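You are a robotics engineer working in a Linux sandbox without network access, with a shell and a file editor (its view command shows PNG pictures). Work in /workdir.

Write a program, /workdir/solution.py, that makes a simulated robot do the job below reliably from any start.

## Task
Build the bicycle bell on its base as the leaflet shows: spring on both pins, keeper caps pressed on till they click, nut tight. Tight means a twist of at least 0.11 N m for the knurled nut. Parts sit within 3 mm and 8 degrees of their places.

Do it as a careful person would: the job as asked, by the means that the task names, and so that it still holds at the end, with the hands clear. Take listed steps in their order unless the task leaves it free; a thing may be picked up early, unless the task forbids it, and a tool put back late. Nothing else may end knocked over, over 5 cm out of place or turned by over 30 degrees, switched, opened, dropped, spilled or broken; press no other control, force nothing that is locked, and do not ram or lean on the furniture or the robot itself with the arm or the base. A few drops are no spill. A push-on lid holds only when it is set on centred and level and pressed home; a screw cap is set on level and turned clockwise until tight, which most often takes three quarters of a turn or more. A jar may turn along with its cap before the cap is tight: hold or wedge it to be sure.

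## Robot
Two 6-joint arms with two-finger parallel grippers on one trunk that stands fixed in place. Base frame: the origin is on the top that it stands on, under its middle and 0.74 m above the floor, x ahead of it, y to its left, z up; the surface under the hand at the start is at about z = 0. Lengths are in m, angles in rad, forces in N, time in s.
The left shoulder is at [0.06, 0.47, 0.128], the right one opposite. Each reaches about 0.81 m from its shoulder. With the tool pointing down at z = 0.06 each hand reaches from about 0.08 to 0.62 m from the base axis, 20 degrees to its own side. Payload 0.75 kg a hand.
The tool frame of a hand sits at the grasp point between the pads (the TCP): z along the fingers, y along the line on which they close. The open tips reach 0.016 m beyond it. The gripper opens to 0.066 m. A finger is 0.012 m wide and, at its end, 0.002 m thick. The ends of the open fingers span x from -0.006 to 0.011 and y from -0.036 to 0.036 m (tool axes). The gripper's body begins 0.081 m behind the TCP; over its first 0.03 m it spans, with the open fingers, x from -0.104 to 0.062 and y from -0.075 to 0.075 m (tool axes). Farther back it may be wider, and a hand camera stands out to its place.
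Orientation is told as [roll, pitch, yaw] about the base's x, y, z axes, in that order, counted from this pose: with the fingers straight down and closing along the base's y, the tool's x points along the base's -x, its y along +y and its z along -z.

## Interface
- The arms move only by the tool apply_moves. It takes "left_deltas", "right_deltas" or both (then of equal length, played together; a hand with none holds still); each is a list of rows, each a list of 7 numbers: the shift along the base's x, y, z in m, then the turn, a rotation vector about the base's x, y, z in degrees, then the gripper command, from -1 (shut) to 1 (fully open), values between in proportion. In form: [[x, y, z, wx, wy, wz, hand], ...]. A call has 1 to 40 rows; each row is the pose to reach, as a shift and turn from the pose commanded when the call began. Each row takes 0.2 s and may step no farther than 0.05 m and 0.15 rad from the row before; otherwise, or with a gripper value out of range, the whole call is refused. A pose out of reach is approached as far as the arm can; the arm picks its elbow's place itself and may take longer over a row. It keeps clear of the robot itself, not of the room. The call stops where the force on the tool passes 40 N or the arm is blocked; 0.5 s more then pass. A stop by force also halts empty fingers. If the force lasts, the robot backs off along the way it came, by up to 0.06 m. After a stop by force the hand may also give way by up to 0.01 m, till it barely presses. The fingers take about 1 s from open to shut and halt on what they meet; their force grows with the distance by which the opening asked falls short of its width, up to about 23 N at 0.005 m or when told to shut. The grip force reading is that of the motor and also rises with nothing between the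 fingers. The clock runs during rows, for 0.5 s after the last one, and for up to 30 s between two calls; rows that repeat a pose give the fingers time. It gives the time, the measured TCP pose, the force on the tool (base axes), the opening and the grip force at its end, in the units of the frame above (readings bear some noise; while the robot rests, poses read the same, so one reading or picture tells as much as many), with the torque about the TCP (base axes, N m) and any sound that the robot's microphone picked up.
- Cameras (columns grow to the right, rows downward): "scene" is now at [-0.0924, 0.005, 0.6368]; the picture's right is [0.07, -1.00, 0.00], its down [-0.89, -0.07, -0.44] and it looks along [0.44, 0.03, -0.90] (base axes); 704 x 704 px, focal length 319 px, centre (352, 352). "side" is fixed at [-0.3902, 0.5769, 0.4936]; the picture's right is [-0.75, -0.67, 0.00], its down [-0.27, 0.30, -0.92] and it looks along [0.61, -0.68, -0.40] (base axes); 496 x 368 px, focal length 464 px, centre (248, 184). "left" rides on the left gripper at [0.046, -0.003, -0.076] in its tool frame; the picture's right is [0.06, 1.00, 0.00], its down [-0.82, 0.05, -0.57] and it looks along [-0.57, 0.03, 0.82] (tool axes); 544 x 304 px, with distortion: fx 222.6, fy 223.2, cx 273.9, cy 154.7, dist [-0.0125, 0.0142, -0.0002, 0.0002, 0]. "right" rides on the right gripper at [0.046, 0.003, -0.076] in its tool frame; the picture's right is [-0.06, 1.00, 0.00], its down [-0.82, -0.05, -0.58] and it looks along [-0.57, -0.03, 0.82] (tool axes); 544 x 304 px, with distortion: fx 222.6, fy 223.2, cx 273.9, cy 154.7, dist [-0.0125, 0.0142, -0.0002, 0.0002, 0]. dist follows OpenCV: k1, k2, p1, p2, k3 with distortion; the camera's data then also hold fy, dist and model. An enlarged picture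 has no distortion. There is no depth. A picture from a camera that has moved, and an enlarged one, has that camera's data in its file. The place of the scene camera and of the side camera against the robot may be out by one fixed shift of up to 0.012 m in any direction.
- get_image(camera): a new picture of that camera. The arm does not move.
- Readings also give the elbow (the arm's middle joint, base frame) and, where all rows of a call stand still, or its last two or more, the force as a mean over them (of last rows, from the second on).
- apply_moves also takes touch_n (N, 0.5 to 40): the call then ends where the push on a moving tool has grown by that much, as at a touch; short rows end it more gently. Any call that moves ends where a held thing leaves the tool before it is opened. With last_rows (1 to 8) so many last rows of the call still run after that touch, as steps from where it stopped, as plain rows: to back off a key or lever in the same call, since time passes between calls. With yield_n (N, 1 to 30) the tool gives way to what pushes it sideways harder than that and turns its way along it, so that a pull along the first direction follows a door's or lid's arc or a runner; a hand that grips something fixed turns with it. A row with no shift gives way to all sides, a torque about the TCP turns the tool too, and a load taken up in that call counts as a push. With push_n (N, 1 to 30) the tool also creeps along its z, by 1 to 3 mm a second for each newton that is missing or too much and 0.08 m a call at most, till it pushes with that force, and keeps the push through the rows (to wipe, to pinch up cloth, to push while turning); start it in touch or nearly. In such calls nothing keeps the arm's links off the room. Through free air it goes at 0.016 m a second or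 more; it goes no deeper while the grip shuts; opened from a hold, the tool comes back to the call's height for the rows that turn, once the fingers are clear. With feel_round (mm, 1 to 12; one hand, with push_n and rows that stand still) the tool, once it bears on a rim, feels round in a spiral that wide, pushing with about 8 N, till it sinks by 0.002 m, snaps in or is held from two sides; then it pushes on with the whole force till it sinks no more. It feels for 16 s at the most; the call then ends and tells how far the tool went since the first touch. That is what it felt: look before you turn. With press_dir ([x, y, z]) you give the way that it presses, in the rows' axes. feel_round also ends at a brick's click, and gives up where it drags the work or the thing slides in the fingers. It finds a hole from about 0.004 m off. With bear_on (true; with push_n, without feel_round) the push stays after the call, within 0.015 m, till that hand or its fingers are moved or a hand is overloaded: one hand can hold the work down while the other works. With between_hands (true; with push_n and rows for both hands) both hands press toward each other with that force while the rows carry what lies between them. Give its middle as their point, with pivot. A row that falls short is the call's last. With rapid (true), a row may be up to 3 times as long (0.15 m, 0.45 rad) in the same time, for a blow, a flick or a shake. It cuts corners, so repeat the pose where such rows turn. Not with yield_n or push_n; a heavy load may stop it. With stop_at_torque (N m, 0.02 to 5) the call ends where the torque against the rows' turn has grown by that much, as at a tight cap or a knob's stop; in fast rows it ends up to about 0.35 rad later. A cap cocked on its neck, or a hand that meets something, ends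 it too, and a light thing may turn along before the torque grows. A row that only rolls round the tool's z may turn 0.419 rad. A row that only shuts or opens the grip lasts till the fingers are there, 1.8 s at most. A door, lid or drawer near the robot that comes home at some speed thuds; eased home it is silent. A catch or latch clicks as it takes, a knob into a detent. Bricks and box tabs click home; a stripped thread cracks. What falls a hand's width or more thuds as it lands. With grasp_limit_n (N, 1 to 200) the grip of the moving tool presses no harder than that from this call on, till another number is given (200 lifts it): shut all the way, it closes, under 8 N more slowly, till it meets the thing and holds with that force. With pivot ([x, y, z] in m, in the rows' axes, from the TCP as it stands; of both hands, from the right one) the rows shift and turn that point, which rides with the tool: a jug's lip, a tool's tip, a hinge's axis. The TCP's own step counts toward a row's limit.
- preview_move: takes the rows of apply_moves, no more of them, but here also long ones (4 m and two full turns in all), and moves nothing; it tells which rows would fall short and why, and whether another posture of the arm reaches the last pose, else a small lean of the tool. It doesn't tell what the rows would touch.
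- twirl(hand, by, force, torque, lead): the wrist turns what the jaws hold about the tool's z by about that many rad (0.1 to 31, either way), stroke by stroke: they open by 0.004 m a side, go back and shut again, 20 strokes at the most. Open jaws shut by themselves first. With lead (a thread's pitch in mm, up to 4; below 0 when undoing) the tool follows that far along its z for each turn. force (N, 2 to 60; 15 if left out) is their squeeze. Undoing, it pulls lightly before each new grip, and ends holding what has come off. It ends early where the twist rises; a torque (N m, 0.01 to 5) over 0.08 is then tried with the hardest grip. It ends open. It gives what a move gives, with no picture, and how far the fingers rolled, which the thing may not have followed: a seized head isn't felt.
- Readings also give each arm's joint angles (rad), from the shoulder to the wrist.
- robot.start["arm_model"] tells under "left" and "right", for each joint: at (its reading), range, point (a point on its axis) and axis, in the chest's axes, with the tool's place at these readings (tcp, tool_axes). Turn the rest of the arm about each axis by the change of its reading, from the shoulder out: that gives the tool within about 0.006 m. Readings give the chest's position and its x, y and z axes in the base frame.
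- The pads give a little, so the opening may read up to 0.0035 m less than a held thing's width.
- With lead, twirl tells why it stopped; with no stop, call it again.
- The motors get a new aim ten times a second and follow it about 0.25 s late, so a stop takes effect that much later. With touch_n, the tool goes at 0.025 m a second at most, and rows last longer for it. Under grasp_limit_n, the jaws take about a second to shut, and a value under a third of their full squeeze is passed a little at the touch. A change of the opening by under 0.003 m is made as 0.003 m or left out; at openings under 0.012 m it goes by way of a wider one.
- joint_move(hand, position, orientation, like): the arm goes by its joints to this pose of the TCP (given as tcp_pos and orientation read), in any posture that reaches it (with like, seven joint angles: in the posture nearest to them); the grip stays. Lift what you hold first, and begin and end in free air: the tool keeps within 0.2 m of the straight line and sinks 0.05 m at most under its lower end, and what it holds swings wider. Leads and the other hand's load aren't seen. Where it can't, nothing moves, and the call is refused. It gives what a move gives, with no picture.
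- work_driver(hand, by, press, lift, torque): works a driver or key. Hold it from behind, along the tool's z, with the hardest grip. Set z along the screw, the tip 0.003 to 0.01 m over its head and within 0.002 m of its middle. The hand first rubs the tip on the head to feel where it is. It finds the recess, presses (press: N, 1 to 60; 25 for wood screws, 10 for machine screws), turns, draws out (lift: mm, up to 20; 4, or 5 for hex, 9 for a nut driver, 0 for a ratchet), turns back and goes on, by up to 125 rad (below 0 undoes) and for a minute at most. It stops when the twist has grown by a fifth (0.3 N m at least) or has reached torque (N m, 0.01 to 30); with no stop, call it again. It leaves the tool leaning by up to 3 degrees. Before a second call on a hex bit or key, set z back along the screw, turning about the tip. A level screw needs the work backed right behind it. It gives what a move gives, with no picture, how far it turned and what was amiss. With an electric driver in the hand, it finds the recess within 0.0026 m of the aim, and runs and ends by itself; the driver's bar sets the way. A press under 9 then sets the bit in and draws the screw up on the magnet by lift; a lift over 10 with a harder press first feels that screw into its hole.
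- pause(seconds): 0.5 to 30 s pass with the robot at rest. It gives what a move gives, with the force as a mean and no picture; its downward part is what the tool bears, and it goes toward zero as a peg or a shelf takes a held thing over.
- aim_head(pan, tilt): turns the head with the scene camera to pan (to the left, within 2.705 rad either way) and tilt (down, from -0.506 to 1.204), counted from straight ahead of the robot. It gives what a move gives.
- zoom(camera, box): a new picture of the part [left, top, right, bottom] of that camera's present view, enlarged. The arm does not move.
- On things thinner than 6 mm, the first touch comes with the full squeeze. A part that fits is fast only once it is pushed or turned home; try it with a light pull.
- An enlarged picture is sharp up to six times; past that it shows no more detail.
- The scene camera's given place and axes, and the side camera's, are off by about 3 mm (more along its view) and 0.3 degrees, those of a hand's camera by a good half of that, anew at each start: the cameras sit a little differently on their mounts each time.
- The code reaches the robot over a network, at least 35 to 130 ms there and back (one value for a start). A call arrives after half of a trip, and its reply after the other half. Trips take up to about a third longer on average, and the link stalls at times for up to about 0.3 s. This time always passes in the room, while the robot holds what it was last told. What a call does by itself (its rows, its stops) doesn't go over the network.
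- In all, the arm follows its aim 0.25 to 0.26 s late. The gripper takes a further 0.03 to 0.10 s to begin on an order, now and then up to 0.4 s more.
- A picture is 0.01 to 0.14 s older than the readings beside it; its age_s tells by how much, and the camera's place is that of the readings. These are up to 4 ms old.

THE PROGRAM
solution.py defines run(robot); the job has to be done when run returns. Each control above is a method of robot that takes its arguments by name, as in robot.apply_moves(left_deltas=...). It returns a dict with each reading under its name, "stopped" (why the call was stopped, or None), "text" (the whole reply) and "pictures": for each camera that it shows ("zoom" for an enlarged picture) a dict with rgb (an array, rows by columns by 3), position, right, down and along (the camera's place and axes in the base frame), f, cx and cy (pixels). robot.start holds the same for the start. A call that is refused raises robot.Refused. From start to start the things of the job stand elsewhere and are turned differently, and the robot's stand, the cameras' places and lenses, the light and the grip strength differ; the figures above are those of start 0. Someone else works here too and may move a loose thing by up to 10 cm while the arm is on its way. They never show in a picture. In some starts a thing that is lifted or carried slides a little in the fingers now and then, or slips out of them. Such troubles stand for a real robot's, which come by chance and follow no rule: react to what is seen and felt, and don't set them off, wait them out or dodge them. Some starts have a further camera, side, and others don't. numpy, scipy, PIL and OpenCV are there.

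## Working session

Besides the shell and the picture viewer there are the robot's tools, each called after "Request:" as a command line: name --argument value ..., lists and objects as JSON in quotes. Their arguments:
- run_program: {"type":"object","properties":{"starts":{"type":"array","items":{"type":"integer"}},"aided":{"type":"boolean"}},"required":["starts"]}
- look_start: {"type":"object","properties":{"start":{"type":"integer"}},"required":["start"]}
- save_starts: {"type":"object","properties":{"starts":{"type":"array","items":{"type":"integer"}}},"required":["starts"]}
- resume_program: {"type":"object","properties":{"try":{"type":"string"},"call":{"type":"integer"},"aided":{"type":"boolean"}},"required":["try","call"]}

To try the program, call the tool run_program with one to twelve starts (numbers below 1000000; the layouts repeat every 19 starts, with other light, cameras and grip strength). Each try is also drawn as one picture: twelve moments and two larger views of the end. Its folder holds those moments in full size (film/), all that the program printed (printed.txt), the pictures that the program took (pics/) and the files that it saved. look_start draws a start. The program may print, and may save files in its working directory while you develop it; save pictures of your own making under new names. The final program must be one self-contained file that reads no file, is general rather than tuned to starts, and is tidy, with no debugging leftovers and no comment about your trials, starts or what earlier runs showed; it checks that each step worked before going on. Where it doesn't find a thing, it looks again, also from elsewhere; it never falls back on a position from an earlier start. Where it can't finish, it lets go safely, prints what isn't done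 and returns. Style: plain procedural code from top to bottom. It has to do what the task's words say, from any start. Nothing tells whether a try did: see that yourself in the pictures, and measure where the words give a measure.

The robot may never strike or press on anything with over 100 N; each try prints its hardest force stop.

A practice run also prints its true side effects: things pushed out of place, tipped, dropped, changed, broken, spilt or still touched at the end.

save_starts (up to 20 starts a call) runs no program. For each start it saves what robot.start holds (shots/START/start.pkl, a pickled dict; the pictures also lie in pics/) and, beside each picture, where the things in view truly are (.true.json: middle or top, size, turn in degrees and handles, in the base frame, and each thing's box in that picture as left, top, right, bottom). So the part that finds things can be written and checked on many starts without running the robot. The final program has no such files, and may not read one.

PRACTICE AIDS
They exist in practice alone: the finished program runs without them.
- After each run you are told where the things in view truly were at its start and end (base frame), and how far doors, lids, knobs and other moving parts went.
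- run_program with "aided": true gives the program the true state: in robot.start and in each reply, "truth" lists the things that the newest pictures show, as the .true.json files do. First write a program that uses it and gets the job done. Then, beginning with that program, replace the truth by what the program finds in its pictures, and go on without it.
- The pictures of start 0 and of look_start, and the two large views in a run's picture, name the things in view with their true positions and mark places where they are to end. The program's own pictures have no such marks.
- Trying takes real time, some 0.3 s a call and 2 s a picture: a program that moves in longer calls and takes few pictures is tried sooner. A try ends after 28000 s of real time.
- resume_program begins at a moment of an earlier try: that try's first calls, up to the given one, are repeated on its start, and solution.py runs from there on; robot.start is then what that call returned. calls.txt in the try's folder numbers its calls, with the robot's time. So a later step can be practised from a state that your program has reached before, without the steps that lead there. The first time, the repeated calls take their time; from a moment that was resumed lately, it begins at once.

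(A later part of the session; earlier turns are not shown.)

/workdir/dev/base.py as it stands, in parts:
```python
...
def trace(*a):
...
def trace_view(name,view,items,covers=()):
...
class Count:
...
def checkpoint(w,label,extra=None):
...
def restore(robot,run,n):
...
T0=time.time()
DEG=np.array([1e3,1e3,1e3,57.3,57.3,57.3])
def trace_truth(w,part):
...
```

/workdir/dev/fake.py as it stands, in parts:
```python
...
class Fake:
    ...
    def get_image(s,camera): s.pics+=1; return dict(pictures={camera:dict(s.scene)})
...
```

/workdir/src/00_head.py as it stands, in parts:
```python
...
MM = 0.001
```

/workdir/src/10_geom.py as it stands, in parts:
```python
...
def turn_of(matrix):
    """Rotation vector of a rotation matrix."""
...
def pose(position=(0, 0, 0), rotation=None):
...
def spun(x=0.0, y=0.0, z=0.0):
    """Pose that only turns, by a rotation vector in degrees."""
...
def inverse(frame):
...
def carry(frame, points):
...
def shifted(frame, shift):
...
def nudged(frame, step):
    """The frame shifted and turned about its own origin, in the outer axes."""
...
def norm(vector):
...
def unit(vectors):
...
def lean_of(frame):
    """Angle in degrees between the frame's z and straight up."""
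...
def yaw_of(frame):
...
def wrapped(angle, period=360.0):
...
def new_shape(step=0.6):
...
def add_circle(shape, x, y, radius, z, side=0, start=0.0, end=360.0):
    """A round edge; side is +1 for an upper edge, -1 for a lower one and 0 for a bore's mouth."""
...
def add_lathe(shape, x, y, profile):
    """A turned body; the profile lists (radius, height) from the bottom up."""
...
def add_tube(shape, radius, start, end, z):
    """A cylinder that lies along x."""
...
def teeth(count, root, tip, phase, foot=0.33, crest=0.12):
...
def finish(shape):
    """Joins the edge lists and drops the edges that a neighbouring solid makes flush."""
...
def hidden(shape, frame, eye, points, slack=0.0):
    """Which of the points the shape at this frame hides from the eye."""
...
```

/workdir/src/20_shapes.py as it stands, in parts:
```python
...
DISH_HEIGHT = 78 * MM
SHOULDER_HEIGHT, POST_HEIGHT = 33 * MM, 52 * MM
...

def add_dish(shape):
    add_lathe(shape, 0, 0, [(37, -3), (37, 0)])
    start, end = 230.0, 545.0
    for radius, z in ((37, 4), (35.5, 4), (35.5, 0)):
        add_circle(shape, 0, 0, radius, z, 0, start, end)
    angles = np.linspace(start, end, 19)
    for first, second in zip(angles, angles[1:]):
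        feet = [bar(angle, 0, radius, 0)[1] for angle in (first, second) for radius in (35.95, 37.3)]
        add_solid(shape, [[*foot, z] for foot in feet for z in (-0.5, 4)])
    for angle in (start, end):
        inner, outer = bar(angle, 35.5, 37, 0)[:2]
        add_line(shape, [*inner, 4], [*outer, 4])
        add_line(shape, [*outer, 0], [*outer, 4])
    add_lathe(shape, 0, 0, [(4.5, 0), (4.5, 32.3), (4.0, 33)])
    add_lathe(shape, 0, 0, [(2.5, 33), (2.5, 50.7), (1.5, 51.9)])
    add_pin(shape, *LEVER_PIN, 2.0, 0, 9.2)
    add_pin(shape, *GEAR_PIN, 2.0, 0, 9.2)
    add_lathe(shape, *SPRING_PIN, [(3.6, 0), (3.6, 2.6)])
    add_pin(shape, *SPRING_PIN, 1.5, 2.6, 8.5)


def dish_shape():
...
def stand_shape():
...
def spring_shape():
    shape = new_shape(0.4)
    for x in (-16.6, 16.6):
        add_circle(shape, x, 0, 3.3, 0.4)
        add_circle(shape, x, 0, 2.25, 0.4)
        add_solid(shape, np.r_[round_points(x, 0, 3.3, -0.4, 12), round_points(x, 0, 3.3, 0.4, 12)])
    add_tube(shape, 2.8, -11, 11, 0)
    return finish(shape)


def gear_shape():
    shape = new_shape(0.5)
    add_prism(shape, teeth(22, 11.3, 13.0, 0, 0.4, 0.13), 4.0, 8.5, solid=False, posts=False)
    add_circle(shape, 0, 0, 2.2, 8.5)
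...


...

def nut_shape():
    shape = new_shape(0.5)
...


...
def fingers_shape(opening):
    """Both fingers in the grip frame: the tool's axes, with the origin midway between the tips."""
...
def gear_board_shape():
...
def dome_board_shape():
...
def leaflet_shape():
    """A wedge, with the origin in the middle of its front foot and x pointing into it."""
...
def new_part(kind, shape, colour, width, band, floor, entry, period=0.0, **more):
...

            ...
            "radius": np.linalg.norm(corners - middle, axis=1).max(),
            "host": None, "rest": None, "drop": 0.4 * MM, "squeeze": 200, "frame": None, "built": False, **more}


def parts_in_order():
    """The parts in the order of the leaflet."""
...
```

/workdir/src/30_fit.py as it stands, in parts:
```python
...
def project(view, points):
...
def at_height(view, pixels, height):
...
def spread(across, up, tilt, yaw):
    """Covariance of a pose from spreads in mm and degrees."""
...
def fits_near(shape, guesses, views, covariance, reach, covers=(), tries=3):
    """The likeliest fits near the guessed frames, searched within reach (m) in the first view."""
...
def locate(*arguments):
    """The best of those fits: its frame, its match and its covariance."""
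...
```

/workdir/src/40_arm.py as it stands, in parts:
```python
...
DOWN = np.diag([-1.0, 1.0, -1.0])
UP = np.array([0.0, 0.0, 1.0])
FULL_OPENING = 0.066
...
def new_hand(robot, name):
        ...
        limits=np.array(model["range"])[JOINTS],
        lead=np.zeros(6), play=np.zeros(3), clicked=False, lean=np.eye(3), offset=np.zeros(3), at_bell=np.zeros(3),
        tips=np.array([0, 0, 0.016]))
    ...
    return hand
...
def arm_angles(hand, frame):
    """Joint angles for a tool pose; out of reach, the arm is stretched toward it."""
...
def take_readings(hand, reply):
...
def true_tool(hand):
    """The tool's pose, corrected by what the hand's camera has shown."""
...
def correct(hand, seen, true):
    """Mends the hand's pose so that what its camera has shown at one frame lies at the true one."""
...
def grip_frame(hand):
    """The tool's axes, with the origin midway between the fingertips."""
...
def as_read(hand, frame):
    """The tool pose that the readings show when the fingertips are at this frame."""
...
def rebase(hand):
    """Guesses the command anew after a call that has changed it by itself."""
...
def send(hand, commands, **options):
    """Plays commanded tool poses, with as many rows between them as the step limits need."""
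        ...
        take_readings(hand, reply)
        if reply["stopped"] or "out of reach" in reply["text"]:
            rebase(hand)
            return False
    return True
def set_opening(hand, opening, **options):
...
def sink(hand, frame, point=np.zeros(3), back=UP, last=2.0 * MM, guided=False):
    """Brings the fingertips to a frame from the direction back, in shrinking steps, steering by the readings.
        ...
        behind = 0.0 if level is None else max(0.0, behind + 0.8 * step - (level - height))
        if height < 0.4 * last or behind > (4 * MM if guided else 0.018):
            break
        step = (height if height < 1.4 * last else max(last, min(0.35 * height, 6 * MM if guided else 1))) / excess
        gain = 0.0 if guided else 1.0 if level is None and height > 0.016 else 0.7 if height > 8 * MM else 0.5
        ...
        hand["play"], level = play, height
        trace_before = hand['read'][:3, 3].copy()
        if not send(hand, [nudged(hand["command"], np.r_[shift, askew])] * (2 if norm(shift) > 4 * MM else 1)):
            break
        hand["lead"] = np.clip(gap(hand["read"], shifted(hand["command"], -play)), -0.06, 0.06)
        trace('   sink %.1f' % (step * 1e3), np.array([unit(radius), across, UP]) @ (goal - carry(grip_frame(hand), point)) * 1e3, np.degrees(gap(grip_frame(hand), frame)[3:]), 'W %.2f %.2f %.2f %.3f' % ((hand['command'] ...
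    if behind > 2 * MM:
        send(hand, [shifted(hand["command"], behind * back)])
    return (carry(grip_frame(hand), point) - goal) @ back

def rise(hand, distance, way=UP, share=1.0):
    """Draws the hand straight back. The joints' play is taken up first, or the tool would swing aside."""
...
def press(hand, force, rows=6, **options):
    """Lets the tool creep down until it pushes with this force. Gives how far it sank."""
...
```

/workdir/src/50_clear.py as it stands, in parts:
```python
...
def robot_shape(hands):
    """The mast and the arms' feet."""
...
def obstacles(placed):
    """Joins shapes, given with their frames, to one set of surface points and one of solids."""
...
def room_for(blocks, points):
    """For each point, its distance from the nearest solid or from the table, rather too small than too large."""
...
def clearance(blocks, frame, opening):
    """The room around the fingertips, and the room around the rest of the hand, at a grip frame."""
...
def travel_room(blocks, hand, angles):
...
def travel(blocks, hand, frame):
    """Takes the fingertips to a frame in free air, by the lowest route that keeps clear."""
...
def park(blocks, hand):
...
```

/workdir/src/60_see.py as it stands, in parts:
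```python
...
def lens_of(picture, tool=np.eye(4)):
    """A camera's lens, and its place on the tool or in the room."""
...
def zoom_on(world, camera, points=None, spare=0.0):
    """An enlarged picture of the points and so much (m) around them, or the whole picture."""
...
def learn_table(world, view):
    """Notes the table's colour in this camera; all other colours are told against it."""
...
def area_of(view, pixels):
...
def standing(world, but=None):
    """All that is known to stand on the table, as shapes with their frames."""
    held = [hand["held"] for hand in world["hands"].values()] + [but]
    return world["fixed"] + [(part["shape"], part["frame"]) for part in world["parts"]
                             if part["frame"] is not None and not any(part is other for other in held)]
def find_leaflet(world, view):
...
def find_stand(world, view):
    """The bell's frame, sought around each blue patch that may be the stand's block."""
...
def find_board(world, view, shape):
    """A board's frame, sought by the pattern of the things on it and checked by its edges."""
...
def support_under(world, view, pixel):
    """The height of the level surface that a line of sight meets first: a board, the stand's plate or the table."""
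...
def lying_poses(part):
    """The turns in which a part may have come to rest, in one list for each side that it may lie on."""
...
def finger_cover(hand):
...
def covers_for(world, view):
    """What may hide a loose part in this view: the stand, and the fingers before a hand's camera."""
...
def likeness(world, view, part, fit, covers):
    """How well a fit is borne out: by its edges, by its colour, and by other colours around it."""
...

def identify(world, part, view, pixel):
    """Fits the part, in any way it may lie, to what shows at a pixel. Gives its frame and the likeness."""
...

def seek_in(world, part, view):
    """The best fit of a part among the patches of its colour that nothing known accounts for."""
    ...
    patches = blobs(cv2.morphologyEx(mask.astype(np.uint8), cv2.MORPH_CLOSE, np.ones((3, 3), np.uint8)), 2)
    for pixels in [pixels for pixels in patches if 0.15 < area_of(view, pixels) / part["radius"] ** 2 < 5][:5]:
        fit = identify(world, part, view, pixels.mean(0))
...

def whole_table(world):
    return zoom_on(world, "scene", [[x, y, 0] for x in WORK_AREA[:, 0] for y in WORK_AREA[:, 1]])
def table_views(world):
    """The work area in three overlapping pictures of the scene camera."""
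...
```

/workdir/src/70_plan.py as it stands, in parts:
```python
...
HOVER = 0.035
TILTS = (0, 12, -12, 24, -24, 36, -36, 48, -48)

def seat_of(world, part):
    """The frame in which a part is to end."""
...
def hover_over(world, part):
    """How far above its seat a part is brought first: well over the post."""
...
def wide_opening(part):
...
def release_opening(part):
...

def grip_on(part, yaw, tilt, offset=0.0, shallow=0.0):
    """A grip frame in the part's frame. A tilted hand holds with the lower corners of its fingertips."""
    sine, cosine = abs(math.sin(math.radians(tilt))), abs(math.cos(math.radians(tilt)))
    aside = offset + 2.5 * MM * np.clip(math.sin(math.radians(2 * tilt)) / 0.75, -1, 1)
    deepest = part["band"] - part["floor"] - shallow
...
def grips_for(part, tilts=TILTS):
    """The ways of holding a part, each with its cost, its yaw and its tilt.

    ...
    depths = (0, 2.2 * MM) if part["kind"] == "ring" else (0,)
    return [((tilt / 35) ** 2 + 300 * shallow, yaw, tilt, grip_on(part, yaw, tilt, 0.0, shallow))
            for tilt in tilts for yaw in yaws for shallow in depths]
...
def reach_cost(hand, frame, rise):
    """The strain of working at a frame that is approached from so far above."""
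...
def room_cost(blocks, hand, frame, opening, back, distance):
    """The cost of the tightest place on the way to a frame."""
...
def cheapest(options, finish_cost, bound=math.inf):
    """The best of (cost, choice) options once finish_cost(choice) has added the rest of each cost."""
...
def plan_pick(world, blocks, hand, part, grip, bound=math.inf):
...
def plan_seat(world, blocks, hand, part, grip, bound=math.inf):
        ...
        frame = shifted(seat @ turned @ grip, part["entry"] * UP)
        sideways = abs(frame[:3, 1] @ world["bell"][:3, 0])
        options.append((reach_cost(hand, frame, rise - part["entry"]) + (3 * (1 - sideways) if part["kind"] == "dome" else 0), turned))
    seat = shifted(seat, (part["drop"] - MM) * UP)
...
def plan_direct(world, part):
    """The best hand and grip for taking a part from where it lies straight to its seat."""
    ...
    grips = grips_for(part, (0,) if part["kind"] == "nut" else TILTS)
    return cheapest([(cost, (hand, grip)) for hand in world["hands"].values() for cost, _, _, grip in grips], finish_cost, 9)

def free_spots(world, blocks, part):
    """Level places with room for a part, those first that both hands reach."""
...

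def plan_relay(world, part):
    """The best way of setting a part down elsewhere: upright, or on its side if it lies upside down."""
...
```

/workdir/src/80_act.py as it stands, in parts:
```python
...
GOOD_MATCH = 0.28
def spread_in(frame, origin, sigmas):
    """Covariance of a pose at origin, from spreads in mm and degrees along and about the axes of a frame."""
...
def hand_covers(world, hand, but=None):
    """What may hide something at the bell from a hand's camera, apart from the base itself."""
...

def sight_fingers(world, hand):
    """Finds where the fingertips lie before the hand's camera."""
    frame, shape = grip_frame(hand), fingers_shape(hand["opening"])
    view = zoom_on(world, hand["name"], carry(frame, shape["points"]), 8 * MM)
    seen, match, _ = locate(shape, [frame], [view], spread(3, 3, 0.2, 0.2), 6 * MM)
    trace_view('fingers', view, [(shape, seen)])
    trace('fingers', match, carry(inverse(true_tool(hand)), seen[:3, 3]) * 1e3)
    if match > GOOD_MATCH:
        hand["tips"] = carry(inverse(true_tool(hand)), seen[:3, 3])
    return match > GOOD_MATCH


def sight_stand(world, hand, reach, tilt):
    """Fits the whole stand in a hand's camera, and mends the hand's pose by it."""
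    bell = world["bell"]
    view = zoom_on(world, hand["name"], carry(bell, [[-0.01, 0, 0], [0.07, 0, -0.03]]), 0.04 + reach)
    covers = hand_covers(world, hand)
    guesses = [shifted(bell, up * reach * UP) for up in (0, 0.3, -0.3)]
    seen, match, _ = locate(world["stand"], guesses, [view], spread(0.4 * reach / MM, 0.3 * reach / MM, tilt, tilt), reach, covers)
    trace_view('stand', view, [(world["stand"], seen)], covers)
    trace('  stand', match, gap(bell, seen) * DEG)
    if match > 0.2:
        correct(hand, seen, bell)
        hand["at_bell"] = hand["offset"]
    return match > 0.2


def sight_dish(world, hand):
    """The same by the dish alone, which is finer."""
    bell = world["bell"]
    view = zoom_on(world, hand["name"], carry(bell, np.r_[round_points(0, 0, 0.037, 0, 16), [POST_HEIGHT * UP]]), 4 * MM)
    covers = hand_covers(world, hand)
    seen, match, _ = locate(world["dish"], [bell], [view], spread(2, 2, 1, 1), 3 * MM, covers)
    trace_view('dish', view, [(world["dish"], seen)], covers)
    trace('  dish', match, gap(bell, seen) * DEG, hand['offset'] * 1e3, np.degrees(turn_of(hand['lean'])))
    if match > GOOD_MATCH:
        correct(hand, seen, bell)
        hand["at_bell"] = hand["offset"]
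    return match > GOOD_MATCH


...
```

```bash
cd /workdir; python - <<'EOF'
s=open('src/00_head.py').read()
s+='''

class Mishap(Exception):
    """A step did not work."""


def require(condition, complaint):
    if not condition:
        raise Mishap(complaint)

'''
open('src/00_head.py','w').write(s)

s=open('src/20_shapes.py').read()
s=s.replace('''    add_tube(shape, 2.8, -11, 11, 0)
    return finish(shape)''','''    add_tube(shape, 2.8, -11, 11, 0)
    return dict(finish(shape), step=1.8)''')
s=s.replace("teeth(22, 11.3, 13.0, 0, 0.4, 0.13)","teeth(22, 11.43, 13.14, 0, 0.4, 0.13)")
s=s.replace('''    add_lathe(shape, 0, 0, [(4.5, 0), (4.5, 32.3), (4.0, 33)])
    add_lathe(shape, 0, 0, [(2.5, 33), (2.5, 50.7), (1.5, 51.9)])
''','''    add_post(shape)
''')
s=s.replace('''def add_dish(''','''def add_post(shape):
    add_lathe(shape, 0, 0, [(4.5, 0), (4.5, 32.3), (4.0, 33)])
    add_lathe(shape, 0, 0, [(2.5, 33), (2.5, 50.7), (1.5, 51.9)])


def post_shape():
    shape = new_shape(0.9)
    add_post(shape)
    return finish(shape)


def add_dish(''')
s=s.replace('''def nut_shape(''','''def crown_shape():
    """The top of the seated dome's knob, with the end of the post."""
    shape = new_shape(1.0)
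    add_lathe(shape, 0, 0, [(12, 33), (12, 34), (11, 35)])
    shape["points"], shape["tangents"], shape["probes"] = (shape[key][1:] for key in ("points", "tangents", "probes"))
    shape["step"] = 0.25
    add_circle(shape, 0, 0, 2.8, 35)
    add_lathe(shape, 0, 0, [(2.5, 35), (2.5, 40.7), (1.5, 41.9)])
    return finish(shape)


def nut_shape(''')
s=s.replace('''"frame": None, "built": False,''','''"frame": None, "sure": False,
            "built": False, "decoys": [],''')
open('src/20_shapes.py','w').write(s)

s=open('src/40_arm.py').read()
s=s.replace('''        if height < 0.4 * last or behind > (4 * MM if guided else 0.018):
            break
''','''        if height < 0.4 * last:
            break
        if behind > (6 * MM if guided else 0.018):
            send(hand, [shifted(hand["command"], behind * back)])
            return height
''').replace('''    if behind > 2 * MM:
        send(hand, [shifted(hand["command"], behind * back)])
''','')
s=s.replace('''        if reply["stopped"] or "out of reach" in reply["text"]:
            rebase(hand)
''','''        if reply["stopped"]:
            hand["lead"] = np.zeros(6)
            rebase(hand)
            raise Mishap(reply["stopped"])
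        if "out of reach" in reply["text"]:
            rebase(hand)
''')
s=s.replace("        trace_before = hand['read'][:3, 3].copy()\n","").replace(""", 'W %.2f %.2f %.2f %.3f' % ((hand['command'][:3, 3] - trace_before) @ across * 1e3, (hand['read'][:3, 3] - trace_before) @ across * 1e3, shift @ across * 1e3, norm(radius)))""",")")
s=s.replace("play=np.zeros(3), clicked=False,","play=np.zeros(3), clicked=False, match=0.0,")
open('src/40_arm.py','w').write(s)

s=open('src/60_see.py').read()
i=s.index('def identify('); j=s.index('def seek_in(')
s=s[:i]+'''def settled(part, frame):
    """Of the frames in which a part looks the same: right side up and, if it is round, with its y level."""
    if part["kind"] in ("ring", "spring") and frame[2, 2] < 0:
        frame = frame @ pose(2 * part["middle"]) @ spun(x=180)
    return frame if part["period"] else frame @ spun(z=math.degrees(math.atan2(frame[2, 1], frame[2, 0])))


def identify(world, part, camera, spot, reach):
    """Fits the part, in any way it may lie, to what shows near a spot. Gives its frame and the likeness."""
    view = zoom_on(world, camera, spot, part["radius"] + reach + 8 * MM)
    pixel, covers, fits = project(view, spot), covers_for(world, view), []
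    floor, depth = support_under(world, view, pixel), 12 if camera in world["hands"] else 4
    for turns in lying_poses(part):
        rises = [-carry(turned, part["corners"] - part["middle"])[:, 2].min() for turned in turns]
        guesses = [pose(at_height(view, pixel, floor + rise)) @ turned @ pose(-part["middle"]) for turned, rise in zip(turns, rises)]
        fits += fits_near(part["shape"], guesses, [view], spread(15, depth, 10, 12), reach, covers, 2)
    frame, like = max(((fit[0], likeness(world, view, part, fit, covers)) for fit in fits), key=lambda item: item[1])
    trace_view('identify', view, [(part["shape"], frame)], covers)
    trace('  identify', part['name'], camera, carry(frame, part['middle']) * 1e3, lean_of(frame), like)
    # What lies on a surface has its lowest point there, whatever the picture's depth says.
    ray = unit(carry(frame, part["middle"]) - view["frame"][:3, 3])
    return settled(part, shifted(frame, ray * (floor - carry(frame, part["corners"])[:, 2].min()) / ray[2])), like


'''+s[j:]
i=s.index('    for pixels in [pixels for pixels in patches if 0.15'); j=s.index('def whole_table')
s=s[:i]+'''    spots = [at_height(view, pixels.mean(0), support_under(world, view, pixels.mean(0)) + 0.01)
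             for pixels in patches if 0.15 < area_of(view, pixels) / part["radius"] ** 2 < 5]
    blocks = obstacles(world["fixed"])
    for spot in [spot for spot in spots if room_for(blocks, spot[None])[0] > 3 * MM
                 and all(norm((spot - decoy)[:2]) > 0.015 for decoy in part["decoys"])][:5]:
        fit = identify(world, part, view["camera"], spot, 0.004 + 0.5 * part["radius"])
        best = max(best, fit, key=lambda item: item[1])
    return best


'''+s[j:]
open('src/60_see.py','w').write(s)

s=open('src/70_plan.py').read()
i=s.index('def plan_relay(')
s=s[:i]+'''def plan_place(blocks, spots, hand, part, grip):
    """The cost and the frame of setting down a part held by this grip: upright, or from upside down on its side."""
    yaw, tilt = math.degrees(math.atan2(-grip[0, 1], grip[1, 1])), math.degrees(math.atan2(grip[2, 0], -grip[2, 2]))
    options = []
    for (spot_cost, spot), heading, rest in itertools.product(spots, range(0, 360, 20), (0, 10, 20, 30)):
        ending = -math.copysign(rest + (90 if abs(tilt) > 110 else 0), tilt)
        turned = spun(z=heading) @ spun(y=ending) @ spun(z=-yaw)
        corners = carry(turned, part["corners"] - part["middle"])
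        place = pose(spot - corners[:, 2].min() * UP) @ turned @ pose(-part["middle"])
        options.append((spot_cost + (rest / 12) ** 2 + reach_cost(hand, place @ grip, HOVER), place))
    return cheapest(options, lambda place: (room_cost(blocks, hand, place @ grip, wide_opening(part), UP, HOVER), place))


def plan_relay(world, part):
    """The best way of taking a part to set it down where it can be taken better."""
    around, others = obstacles(standing(world)), obstacles(standing(world, part))
    spots = free_spots(world, others, part)
    tilts = (116, -116, 128, -128, 140, -140) if lean_of(part["frame"]) > 135 else TILTS + (60, -60, 72, -72)

    def finish_cost(choice):
        hand, grip = choice
        pick_cost, plan = plan_pick(world, around, hand, part, grip)
        return pick_cost + (plan_place(others, spots, hand, part, grip)[0] if plan else 0), plan

    return cheapest([(0.3 * cost, (hand, grip)) for hand in world["hands"].values() for cost, grip in grips_for(part, tilts)], finish_cost)


def plan_lookout(world, hands, point, distance, side=None):
    """A hand and a grip frame from which its camera sees a point, if possible from a given side."""
    placed = standing(world)
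    blocks, options = obstacles(placed), []
    for hand, yaw, tilt in itertools.product(hands, range(0, 360, 20), (0, 15, -15, 30, -30, 45, -45)):
        frame = pose(point) @ spun(z=yaw) @ spun(y=tilt) @ pose(rotation=DOWN) @ pose([0, 0, -distance])
        eye = carry(frame @ pose(-hand["tips"]), world["lenses"][hand["name"]]["mount"][:3, 3])
        slant = 0 if side is None else 3 * norm(unit(eye - point)[:2] - 0.45 * side[:2])
        options.append((reach_cost(hand, frame, 0.01) + (tilt / 35) ** 2 + slant + 0.3 * hand["parked"], (hand, frame, eye)))

    def finish_cost(choice):
        hand, frame, eye = choice
        room = travel_room(blocks, hand, arm_angles(hand, as_read(hand, frame)))
        blind = any(hidden(shape, place, eye, np.array([point + 0.06 * UP * (point[2] > 0.05)]), 4 * MM)[0] for shape, place in world["fixed"])
        return math.inf if room < 0.015 else 3 * blind + 60 * max(0, 0.035 - room), (hand, frame)

    return cheapest(options, finish_cost)[1]
'''
s=s.replace('''    """The ways of holding a part, each with its cost, its yaw and its tilt.''','''    """The ways of holding a part, each with its cost.''').replace("300 * shallow, yaw, tilt, grip_on(part, yaw, tilt, 0.0, shallow))","300 * shallow, grip_on(part, yaw, tilt, shallow))")
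s=s.replace("def grip_on(part, yaw, tilt, offset=0.0, shallow=0.0):","def grip_on(part, yaw, tilt, shallow=0.0):").replace("aside = offset + 2.5","aside = 2.5")
s=s.replace("for cost, _, _, grip in grips]","for cost, grip in grips]")
s=s.replace('''        sideways = abs(frame[:3, 1] @ world["bell"][:3, 0])
        options.append((reach_cost(hand, frame, rise - part["entry"]) + (3 * (1 - sideways) if part["kind"] == "dome" else 0), turned))''','''        options.append((reach_cost(hand, frame, rise - part["entry"]), turned))''')
open('src/70_plan.py','w').write(s)

s=open('src/80_act.py').read()
head=s[:s.index('def sight_fingers')]
body='''def sight_fingers(world, hand):
    """Finds where the fingertips lie before the hand's camera."""
    frame, shape = grip_frame(hand), fingers_shape(hand["opening"])
    view = zoom_on(world, hand["name"], carry(frame, shape["points"]), 8 * MM)
    seen, match, _ = locate(shape, [frame], [view], spread(3, 3, 0.2, 0.2), 6 * MM)
    trace_view('fingers', view, [(shape, seen)])
    trace('fingers', match, carry(inverse(true_tool(hand)), seen[:3, 3]) * 1e3)
    if match > GOOD_MATCH:
        hand["tips"] = carry(inverse(true_tool(hand)), seen[:3, 3])
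    return match > GOOD_MATCH


def sight_fixed(world, hand, shape, frame, covariance, reach, but=None):
    """Fits something whose frame is known in a hand's camera, and mends the hand's pose by it."""
    view, covers = zoom_on(world, hand["name"], carry(frame, shape["points"]), reach), hand_covers(world, hand, but)
    guesses = [shifted(frame, up * reach * UP) for up in ((0, 0.3, -0.3) if reach > 0.01 else (0,))]
    seen, match, _ = locate(shape, guesses, [view], covariance, reach, covers)
    trace_view('fixed', view, [(shape, seen)], covers)
    trace('  fixed', match, gap(frame, seen) * DEG, hand['offset'] * 1e3, np.degrees(turn_of(hand['lean'])))
    if match > 0.22:
        correct(hand, seen, frame)
        hand["at_bell"] = hand["offset"]
    return match > 0.22


def sight_bell(world, hand, rough):
    """Mends a hand's pose by the bell's base or, once that is covered, by the dome."""
    dome = part_of(world, "dome")
    if dome["built"]:
        seat = seat_of(world, dome)
        require(sight_fixed(world, hand, dome["shape"], seat, spread(8, 5, 0.05, 0.05), 0.015 if rough else 4 * MM, dome), "the dome was not seen")
        sight_fixed(world, hand, world["crown"], seat, spread(0.7, 0.2, 0.05, 0.05), 1.5 * MM, dome)
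        return
    if rough:
        require(sight_fixed(world, hand, world["stand"], world["bell"], spread(12, 9, 3, 3), 0.03), "the stand was not seen")
    require(sight_fixed(world, hand, world["dish"], world["bell"], spread(2, 2, 1, 1), 3 * MM), "the base was not seen")


def sight_part(world, hand, part, covariance, reach, covers, turns=(np.eye(4),)):
    """Fits a part near its known frame in a hand's camera. Gives the frame and the match."""
    view = zoom_on(world, hand["name"], carry(part["frame"], part["corners"]), reach + 3 * MM)
    about = pose(part["middle"])
    guesses = [part["frame"] @ about @ turned @ inverse(about) for turned in turns]
    seen, match, _ = locate(part["shape"], guesses, [view], covariance, reach, covers)
    trace_view(part['kind'], view, [(part["shape"], seen)], covers)
    trace('  part', part['name'], match, gap(part['frame'], seen) * DEG)
    return seen, match


def grips(hand, part):
    return part["width"] - 4.5 * MM < hand["opening"] < part["width"] + 1.5 * MM


def sight_held(world, hand):
    """Measures how the part lies between the fingers; it may have slid there."""
    part, frame = hand["held"], grip_frame(hand)
    part["frame"] = frame @ hand["hold"]
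    require(grips(hand, part), "it has left the fingers")
    covers = [finger_cover(hand), (world["post"], world["bell"], 0.5 * MM)]
    covariance = spread_in(frame, part["frame"][:3, 3], (1.5, 0.6, 1.0, 1.5, 2.5, 4))
    seen, match = sight_part(world, hand, part, covariance, 3 * MM, covers)
    if match < max(GOOD_MATCH, 0.7 * hand["match"]):
        axis = part["frame"][:3, :3].T @ frame[:3, 1]
        turns = [spun(*angle * axis) for angle in range(-40, 41, 10)]
        wider = sight_part(world, hand, part, 9 * covariance, 8 * MM, covers, turns)
        seen, match = wider if wider[1] > 1.15 * match else (seen, match)
    require(match > GOOD_MATCH, "it was not seen in the fingers")
    part["frame"], hand["hold"], hand["match"] = seen, inverse(frame) @ seen, match


def sight_built(world, hand, part, loosely):
    """Measures a part that sits on the bell."""
    covers = hand_covers(world, hand, part) + [(world["post"], world["bell"], 0)]
    covariance, reach = (spread(2, 1.5, 1.2, 6), 4 * MM) if loosely else (spread(0.7, 0.5, 0.5, 2), 1.5 * MM)
    turns = [spun(z=yaw) for yaw in ((0, -7, 7, -14, 14) if loosely and part["period"] > 90 else (0,))]
    seen, match = sight_part(world, hand, part, covariance, reach, covers, turns)
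    if match > GOOD_MATCH:
        part["frame"] = seen
    return match > GOOD_MATCH


def follow_part(world, hand, part, reach):
    """Fits a loose part in a hand's camera. What it seems shifted by is put down to the hand."""
    covers = hand_covers(world, hand, part) + [(world["post" if part["frame"][2, 3] > 0.07 else "stand"], world["bell"], MM)]
    turns = [spun(z=yaw) for yaw in ((0, -6, 6) if part["period"] and reach > 5 * MM else (0,))]
    seen, match = sight_part(world, hand, part, spread(reach / MM, min(reach / MM, 6), 1, 3), reach, covers, turns)
    if match > GOOD_MATCH:
        shift = carry(part["frame"], part["middle"]) - carry(seen, part["middle"])
        hand["offset"], part["frame"] = hand["offset"] + shift, shifted(seen, shift)
    return match > GOOD_MATCH


# ---------------------------------------------------------------- taking and placing

def bring(world, hand, frame):
    """Parks the other hand, and takes this one to a frame in free air."""
    for other in world["hands"].values():
        if other is not hand:
            park(obstacles(standing(world)), other)
    travel(obstacles(standing(world)), hand, frame)


def take_hold(world, part, plan):
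    """Closes the fingers on a part. One that is not where it was thought to be loses its frame."""
    hand, grip, back = plan["hand"], plan["grip"], plan["back"]
    set_opening(hand, wide_opening(part))
    bring(world, hand, shifted(part["frame"] @ grip, (plan["distance"] + 0.02) * back))
    for reach, height, last in ((0.015, plan["distance"] - 0.01, 5 * MM), (4 * MM, 0.012, 3 * MM), (2 * MM, 0.0, 2 * MM)):
        if not follow_part(world, hand, part, reach):
            part["frame"] = None
            raise Mishap("it was not at its place")
        short = sink(hand, shifted(part["frame"] @ grip, height * back), back=back, last=last)
        require(short < 4 * MM, "the fingers did not get down to it")
    set_opening(hand, 0.0, grasp_limit_n=part["squeeze"])
    trace('  shut', hand['opening'] * 1e3)
    hand["held"], hand["hold"], hand["match"] = part, inverse(grip_frame(hand)) @ part["frame"], 0.0
    part["rest"] = None
    sight_held(world, hand)


def pick(world, part, plan):
    take_hold(world, part, plan)
    rise(plan["hand"], plan["distance"], plan["back"])
    sight_held(world, plan["hand"])


def let_go(world, hand, distance, share=1.0):
    """Opens as wide as there is room for, and draws back."""
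    part, frame = hand["held"], grip_frame(hand)
    part["frame"] = frame @ hand["hold"]
    blocks = obstacles(standing(world))
    roomy = clearance(blocks, shifted(frame, 3 * MM * UP), wide_opening(part))[0] > 2.5 * MM
    hand["held"] = None
    set_opening(hand, wide_opening(part) if roomy else release_opening(part), grasp_limit_n=200)
    trace('  open', roomy, gap(frame, grip_frame(hand))[:3] * 1e3)
    rise(hand, distance, share=share)


def put_down(world, hand):
    """Sets the held part down at a free place."""
    part, blocks = hand["held"], obstacles(standing(world))
    place = plan_place(blocks, free_spots(world, blocks, part), hand, part, inverse(hand["hold"]))[1]
    require(place is not None, "there is no place to put it down")
    frame = place @ inverse(hand["hold"])
    trace('  put down', place[:3, 3] * 1e3, lean_of(place))
    bring(world, hand, shifted(frame, HOVER * UP))
    sink(hand, shifted(frame, 0.011 * UP), last=4 * MM)
    short = sink(hand, shifted(frame, -0.012 * UP), guided=True)
    trace('  short', short * 1e3)
    hand["offset"] = hand["offset"] + (0.012 - short) * UP
    let_go(world, hand, HOVER, 0.5)
    part["sure"] = False


def aim(world, hand, height):
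    """The grip frame at which the held part is so far above its seat."""
    return shifted(seat_of(world, hand["held"]) @ hand["turn"] @ inverse(hand["hold"]), height * UP)


def lower(world, hand, height, last=2 * MM, guided=False):
    return sink(hand, aim(world, hand, height), hand["hold"][:3, 3], last=last, guided=guided)


def rehearse(world, part, plan):
    """Looks at the bell from where the hand will hold the dome, which then hides it."""
    hand, frame = plan["hand"], seat_of(world, part) @ plan["seat_turn"] @ plan["grip"]
    hand["offset"] = hand["at_bell"]
    set_opening(hand, FULL_OPENING)
    bring(world, hand, shifted(frame, hover_over(world, part) * UP))
    sight_bell(world, hand, True)
    sink(hand, shifted(frame, (part["entry"] + 3 * MM) * UP), last=5 * MM)
    sight_bell(world, hand, False)


def line_up(world, hand):
    """Lowers the held part in stages till its bore meets the pin. Before each, it is measured against its seat."""
    part = hand["held"]
    entry = SHOULDER_HEIGHT if part["kind"] == "rotor" else part["entry"]
    stages = (part["entry"] + 0.02, 5 * MM), (entry + 7 * MM, 3 * MM), (entry - MM, 2 * MM)
    for index, (height, last) in enumerate(stages):
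        sight_held(world, hand)
        if part["kind"] != "dome":
            sight_bell(world, hand, index == 0)
        if part["host"] and part["kind"] != "nut":
            sight_built(world, hand, part["host"], index == 0)
        trace('  at', gap(aim(world, hand, 0), grip_frame(hand)) * DEG)
        lower(world, hand, height, last)


def press_home(hand):
    """Presses down ever harder till there is a click."""
    for force in (14, 22, 30):
        if not hand["clicked"]:
            press(hand, force)
    return hand["clicked"]


def screw_on(world, hand):
    press(hand, 3)
    trace('  at', gap(aim(world, hand, 0), grip_frame(hand)) * DEG)
    trace_checkpoint(world, 'twirl')
    for _ in range(5):
        take_readings(hand, world["robot"].twirl(hand=hand["name"], by=31, force=15, torque=0.15, lead=0.8))
        trace_view('twirl', zoom_on(world, hand['name'], world['bell'][:3, 3] + 0.04 * UP, 0.03), [])
        trace('twirl', hand['reply']['stopped'], gap(aim(world, hand, 0), grip_frame(hand)) * DEG)
        if hand["reply"]["stopped"]:
            break
    rebase(hand)
    return True


def send_home(world, hand):
    """Takes the part from the top of its pin down to its seat. Tells whether it got there."""
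    part = hand["held"]
    if part["kind"] == "nut":
        return screw_on(world, hand)
    hand["clicked"] = False
    short = lower(world, hand, part["drop"], 2.5 * MM, guided=True)
    trace('  short', short * 1e3)
    if part["kind"] == "dome" and short > 0.01:
        press(hand, 8, feel_round=4)
        trace('  at', gap(aim(world, hand, 0), grip_frame(hand)) * DEG)
        short = lower(world, hand, part["drop"], 2.5 * MM, guided=True)
    if part["kind"] == "cap" and short < 4 * MM:
        press_home(hand)
        return True
    return short < 2.5 * MM


def askew(world, part):
    """By how many degrees a part is turned from its seat."""
    return wrapped(yaw_of(part["frame"]) - yaw_of(seat_of(world, part)), part["period"]) if part["period"] > 90 else 0


def sits(world, part):
    """Whether a part, as last measured, is on its pin or pins and down on its seat."""
    ends = np.array([[-16.6, 0, 0], [16.6, 0, 0]] if part["kind"] == "spring" else [[0, 0, 0]]) * MM
    miss = np.array([min(carry(part["frame"], ends) - end, key=norm) for end in carry(seat_of(world, part), ends)])
    trace('  sits', part['name'], miss.ravel() * 1e3, askew(world, part), lean_of(part['frame']))
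    return np.linalg.norm(miss[:, :2], axis=1).max() < 2 * MM and np.abs(miss[:, 2]).max() < 2.5 * MM


def check_seated(world, hand, part):
    """Looks whether a part that was just let go sits at its place."""
    if part["kind"] != "dome":
        sight_bell(world, hand, True)
    if part["host"] and part["kind"] != "nut":
        sight_built(world, hand, part["host"], True)
    if not sight_built(world, hand, part, True):
        part["frame"] = None
    trace_truth(world, part)
    require(part["frame"] is not None and sits(world, part), "it does not sit at its place")


def seat(world, hand):
    """Puts the held part on its seat, lets go of it and checks it."""
    part, hand["offset"] = hand["held"], hand["at_bell"]
    bring(world, hand, aim(world, hand, hover_over(world, part) + 5 * MM))
    for tries_left in (3, 2, 1, 0):
        line_up(world, hand)
        home = send_home(world, hand)
        trace('  seated', home, gap(aim(world, hand, 0), grip_frame(hand)) * DEG)
        if home:
            break
        require(tries_left, "it does not go onto its pin")
        rise(hand, 0.03, share=0.5)
    let_go(world, hand, hover_over(world, part), 0.5 if part["kind"] in ("cap", "nut") else 1.0)
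    part["built"] = True
    try:
        check_seated(world, hand, part)
    except Mishap:
        part["built"] = False
        raise
    if part["kind"] == "cap" and not hand["clicked"]:
        press_from_above(world, hand, part)


def press_from_above(world, hand, part):
    """Presses a cap with the shut fingertips, which cannot slide along it."""
    frame = pose(carry(part["frame"], [0, 0, part["corners"][:, 2].max()]), grip_frame(hand)[:3, :3])
    corner = np.array([-4.0 * MM * np.clip(frame[2, 0] / 0.1, -1, 1), 0, 0])
    frame = frame @ pose(-corner)
    set_opening(hand, 0.0)
    sink(hand, shifted(frame, 0.015 * UP), corner, last=5 * MM)
    sight_bell(world, hand, False)
    sink(hand, frame, corner)
    press_home(hand)
    rise(hand, hover_over(world, part), share=0.5)
    set_opening(hand, wide_opening(part))
    check_seated(world, hand, part)
    part["built"] = hand["clicked"]
    require(hand["clicked"], "it did not click")


def turn_straight(world, part):
    """Turns a seated part about its pin till it points as the leaflet shows."""
    riders = [other for other in world["parts"] if other["host"] is part and other["built"]]
    for _ in range(3):
        trace('  askew', askew(world, part))
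        plan = plan_direct(world, part)[1] if abs(askew(world, part)) > 3.5 else None
        if plan is None:
            return
        hand, before = plan["hand"], part["frame"]
        take_hold(world, part, plan)
        about = pose(part["frame"][:3, 3])
        step = gap(grip_frame(hand), about @ spun(z=-askew(world, part)) @ inverse(about) @ grip_frame(hand))
        send(hand, [nudged(hand["command"], step * np.array([0, 0, 0, 1, 1, 1]))] * 2)
        let_go(world, hand, HOVER + 0.02)
        check_seated(world, hand, part)
        for rider in riders:
            rider["frame"] = seat_of(world, rider)
'''
open('src/80_act.py','w').write(head+body)
EOF
cat > src/90_run.py <<'EOF'

# ---------------------------------------------------------------- keeping track of the things

def new_world(robot):
    hands = {name: new_hand(robot, name) for name in ("left", "right")}
    lenses = {name: lens_of(robot.start["pictures"][name], hand["read"]) for name, hand in hands.items()}
    return dict(robot=robot, hands=hands, lenses=lenses, shift=np.zeros(3), parts=parts_in_order(), bell=None,
                fixed=[(robot_shape(hands.values()), np.eye(4))], boards=[gear_board_shape(), dome_board_shape()],
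                leaflet=leaflet_shape(), stand=stand_shape(), dish=dish_shape(), post=post_shape(), crown=crown_shape())


def park_both(world):
    for hand in world["hands"].values():
        park(obstacles(standing(world)), hand)


def aim_head(world, pan, tilt):
    world["robot"].aim_head(pan=pan, tilt=tilt)
    world["lenses"]["scene"] = lens_of(world["robot"].get_image(camera="scene")["pictures"]["scene"])
    view = whole_table(world)
    learn_table(world, view)
    return view


def survey(world):
    """Finds the leaflet, the stand and the boards with the scene camera, from several places if need be."""
    park_both(world)
    for pan, tilt in ((0, 1.15), (0.5, 0.9), (-0.5, 0.9)):
        view = aim_head(world, pan, tilt)
        del world["fixed"][1:]
        leaflet = find_leaflet(world, view)
        if leaflet is not None:
            world["fixed"].append((world["leaflet"], leaflet))
        if world["bell"] is None:
            world["bell"] = find_stand(world, view)
            if world["bell"] is None:
                continue
            world["shift"][2], world["bell"][2, 3] = DISH_HEIGHT - world["bell"][2, 3], DISH_HEIGHT
            view = whole_table(world)
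        world["fixed"].append((world["stand"], world["bell"]))
        boards = [None, None]
        for index, shape in enumerate(world["boards"]):
            boards[index] = find_board(world, view, shape)
            if boards[index] is not None:
                world["fixed"].append((shape, boards[index]))
        if all(board is not None for board in boards):
            break
    require(world["bell"] is not None, "the stand was not found")
    return boards


def place_on_boards(world, boards):
    for part in world["parts"]:
        if part["rest"] and boards[part["rest"][0]] is not None:
            part["frame"], part["sure"] = boards[part["rest"][0]] @ pose(np.array(part["rest"][1:]) * MM), True


def look_from(world, hands, point, distance, side=None):
    """Brings one of the hands to where it sees a point. Gives that hand and its whole picture, or None."""
    lookout = plan_lookout(world, hands, point, distance, side)
    if lookout is None:
        return None
    hand, frame = lookout
    set_opening(hand, FULL_OPENING)
    bring(world, hand, frame)
    view = zoom_on(world, hand["name"])
    learn_table(world, view)
    trace_view('lookout', view, standing(world))
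    return hand, view


def meet_bell(world, hand):
    """Takes a hand's first look at the bell, which tells how that hand truly leans."""
    for distance in (0.085, 0.11, 0.14):
        try:
            if look_from(world, [hand], world["bell"][:3, 3], distance):
                return sight_bell(world, hand, True)
        except Mishap as mishap:
            print("Looking at the bell again:", mishap)


def search(world, part):
    """Seeks a part with the scene camera, and then with the hands' cameras."""
    park_both(world)
    frame, like = max((seek_in(world, part, view) for view in table_views(world)), key=lambda item: item[1])
    ways = [world["bell"][:3, :3] @ spun(z=yaw)[:3, 0] for yaw in (90, 270, 180, 0)]
    middle = carry(world["bell"], [0.03, 0, 0.01 - DISH_HEIGHT])
    places = [(middle + 0.05 * way, way) for way in sorted(ways, key=lambda way: -way[0])]
    places += [(np.array([x, y, 0.01]), None) for y in (0.12, -0.12, 0.33, -0.33) for x in (0.12, 0.33)]
    for point, side in places:
        if like > 0.3:
            break
        sighting = look_from(world, world["hands"].values(), point, 0.13, side)
        if sighting:
            frame, like = seek_in(world, part, sighting[1])
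    require(like > 0.3, "it was not found")
    part["frame"], part["sure"] = frame, False


def inspect(world, part):
    """Makes sure, from close by, that a thing is the part and how it lies."""
    middle = carry(part["frame"], part["middle"])
    sighting = look_from(world, world["hands"].values(), middle, 0.07)
    require(sighting, "it is out of reach")
    hand = sighting[0]
    frame, like = identify(world, part, hand["name"], middle, 0.016)
    if like < 0.33:
        part["decoys"].append(middle)
        part["frame"] = None
        raise Mishap("what was taken for it is something else")
    shift = (middle - carry(frame, part["middle"])) * [1, 1, 0]
    if norm(shift) < 0.012:
        hand["offset"], frame = hand["offset"] + shift, shifted(frame, shift)
    part["frame"], part["sure"], part["decoys"] = frame, True, []


def find_again(world, part):
    """Finds a part that is not where it was. Its board may have been moved, or else the part alone."""
    before = {id(shape): frame for shape, frame in world["fixed"]}
    boards = survey(world)
    if part["rest"]:
        old, new = before.get(id(world["boards"][part["rest"][0]])), boards[part["rest"][0]]
        if old is None or new is None or np.abs(carry(new, [[0.1, 0, 0], [-0.1, 0, 0]]) - carry(old, [[0.1, 0, 0], [-0.1, 0, 0]])).max() < 5 * MM:
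            part["rest"] = None
    place_on_boards(world, boards)
    if part["frame"] is None:
        search(world, part)


# ---------------------------------------------------------------- the job

def recover(world):
    """After a mishap, frees the hands: a part that is still held is put down."""
    for hand in world["hands"].values():
        part = hand["held"]
        if hand["parked"]:
            continue
        if part:
            send(hand, [hand["command"]] * 3)
        if part and not grips(hand, part):
            part["frame"], hand["held"] = None, None
        if not hand["held"] and hand["opening"] < 0.0125:
            set_opening(hand, 0.0125, grasp_limit_n=200)
        rise(hand, HOVER)
        if hand["held"]:
            put_down(world, hand)


def attempt(world, part):
    """One try at bringing a part to its seat, or at least to where it can be taken there."""
    if part["frame"] is None:
        find_again(world, part)
    if not part["sure"]:
        inspect(world, part)
    cost, plan = plan_direct(world, part)
    if plan is None:
        cost, plan = plan_relay(world, part)
        require(plan, "no hand can take it")
        trace('== relay', part['name'], cost, plan['hand']['name'], np.degrees(math.atan2(plan['grip'][2, 0], -plan['grip'][2, 2])))
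        pick(world, part, plan)
        put_down(world, plan["hand"])
        return
    trace('== plan', part['name'], cost, plan['hand']['name'], np.degrees(math.atan2(plan['grip'][2, 0], -plan['grip'][2, 2])))
    if part["kind"] == "dome":
        rehearse(world, part, plan)
    pick(world, part, plan)
    plan["hand"]["turn"] = plan["seat_turn"]
    seat(world, plan["hand"])


def build(world, part):
    for _ in range(8):
        trace_checkpoint(world, part['name'])
        try:
            if not part["built"]:
                attempt(world, part)
            if part["built"]:
                if part["kind"] == "lever":
                    turn_straight(world, part)
                if part["name"] == "second cap":
                    turn_straight(world, part["host"])
                return
        except Mishap as mishap:
            print("Trouble with the %s: %s" % (part["name"], mishap))
            trace('MISHAP', part['name'], mishap)
            recover(world)
    raise Mishap("the %s could not be fitted" % part["name"])


def prepare(world):
    place_on_boards(world, survey(world))
    for hand in world["hands"].values():
        sight_fingers(world, hand)
    views = table_views(world)
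    for part in world["parts"]:
        if part["frame"] is None:
            frame, like = max((seek_in(world, part, view) for view in views), key=lambda item: item[1])
            part["frame"] = frame if like > 0.3 else None
    for hand in world["hands"].values():
        meet_bell(world, hand)
    for part in world["parts"]:
        if part["frame"] is None:
            search(world, part)


def run(robot):
    world = new_world(robot)
    try:
        prepare(world)
        for part in world["parts"]:
            build(world, part)
        print("The bell is built.")
    except (Mishap, robot.Refused) as trouble:
        print("Stopped:", trouble)
        print("Not fitted:", ", ".join(part["name"] for part in world["parts"] if not part["built"]))
    park_both(world)
EOF
python - <<'EOF'
s=open('/workdir/src/70_plan.py').read()
s=s.replace('''def seat_of(''','''def part_of(world, name):
    return next(part for part in world["parts"] if part["name"] == name)


def seat_of(''')
open('/workdir/src/70_plan.py','w').write(s)
s=open('/workdir/src/60_see.py').read()
s=s.replace('''(part["shape"], part["frame"]) for part in world["parts"]''','''(part["shape"], part["frame"]) for part in world["parts"]''')
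open('/workdir/src/60_see.py','w').write(s)
EOF
cat >> dev/base.py <<'EOF'
def trace_checkpoint(w,label):
    if DEBUG: checkpoint(w,label)
_run=run
def dev_run(robot,resume=None,first=None):
    global DEBUG,new_world,prepare
    DEBUG=open('dbg.txt','w')
    if resume:
        w=restore(robot,*resume); new_world=lambda r:w; prepare=first or (lambda w:None); _run(w['robot'])
    else: _run(Count(robot))
    print('time %.0f'%(time.time()-T0))
EOF
cat > solution.py <<'EOF'
exec(open('/workdir/dev/base.py').read())
def run(robot): dev_run(robot)
EOF
python -c "
exec(open('/workdir/dev/base.py').read()); print(len(crown_shape()['points']))"; python -m pyflakes --version
```

```text
369
python3.13: No module named pyflakes
```

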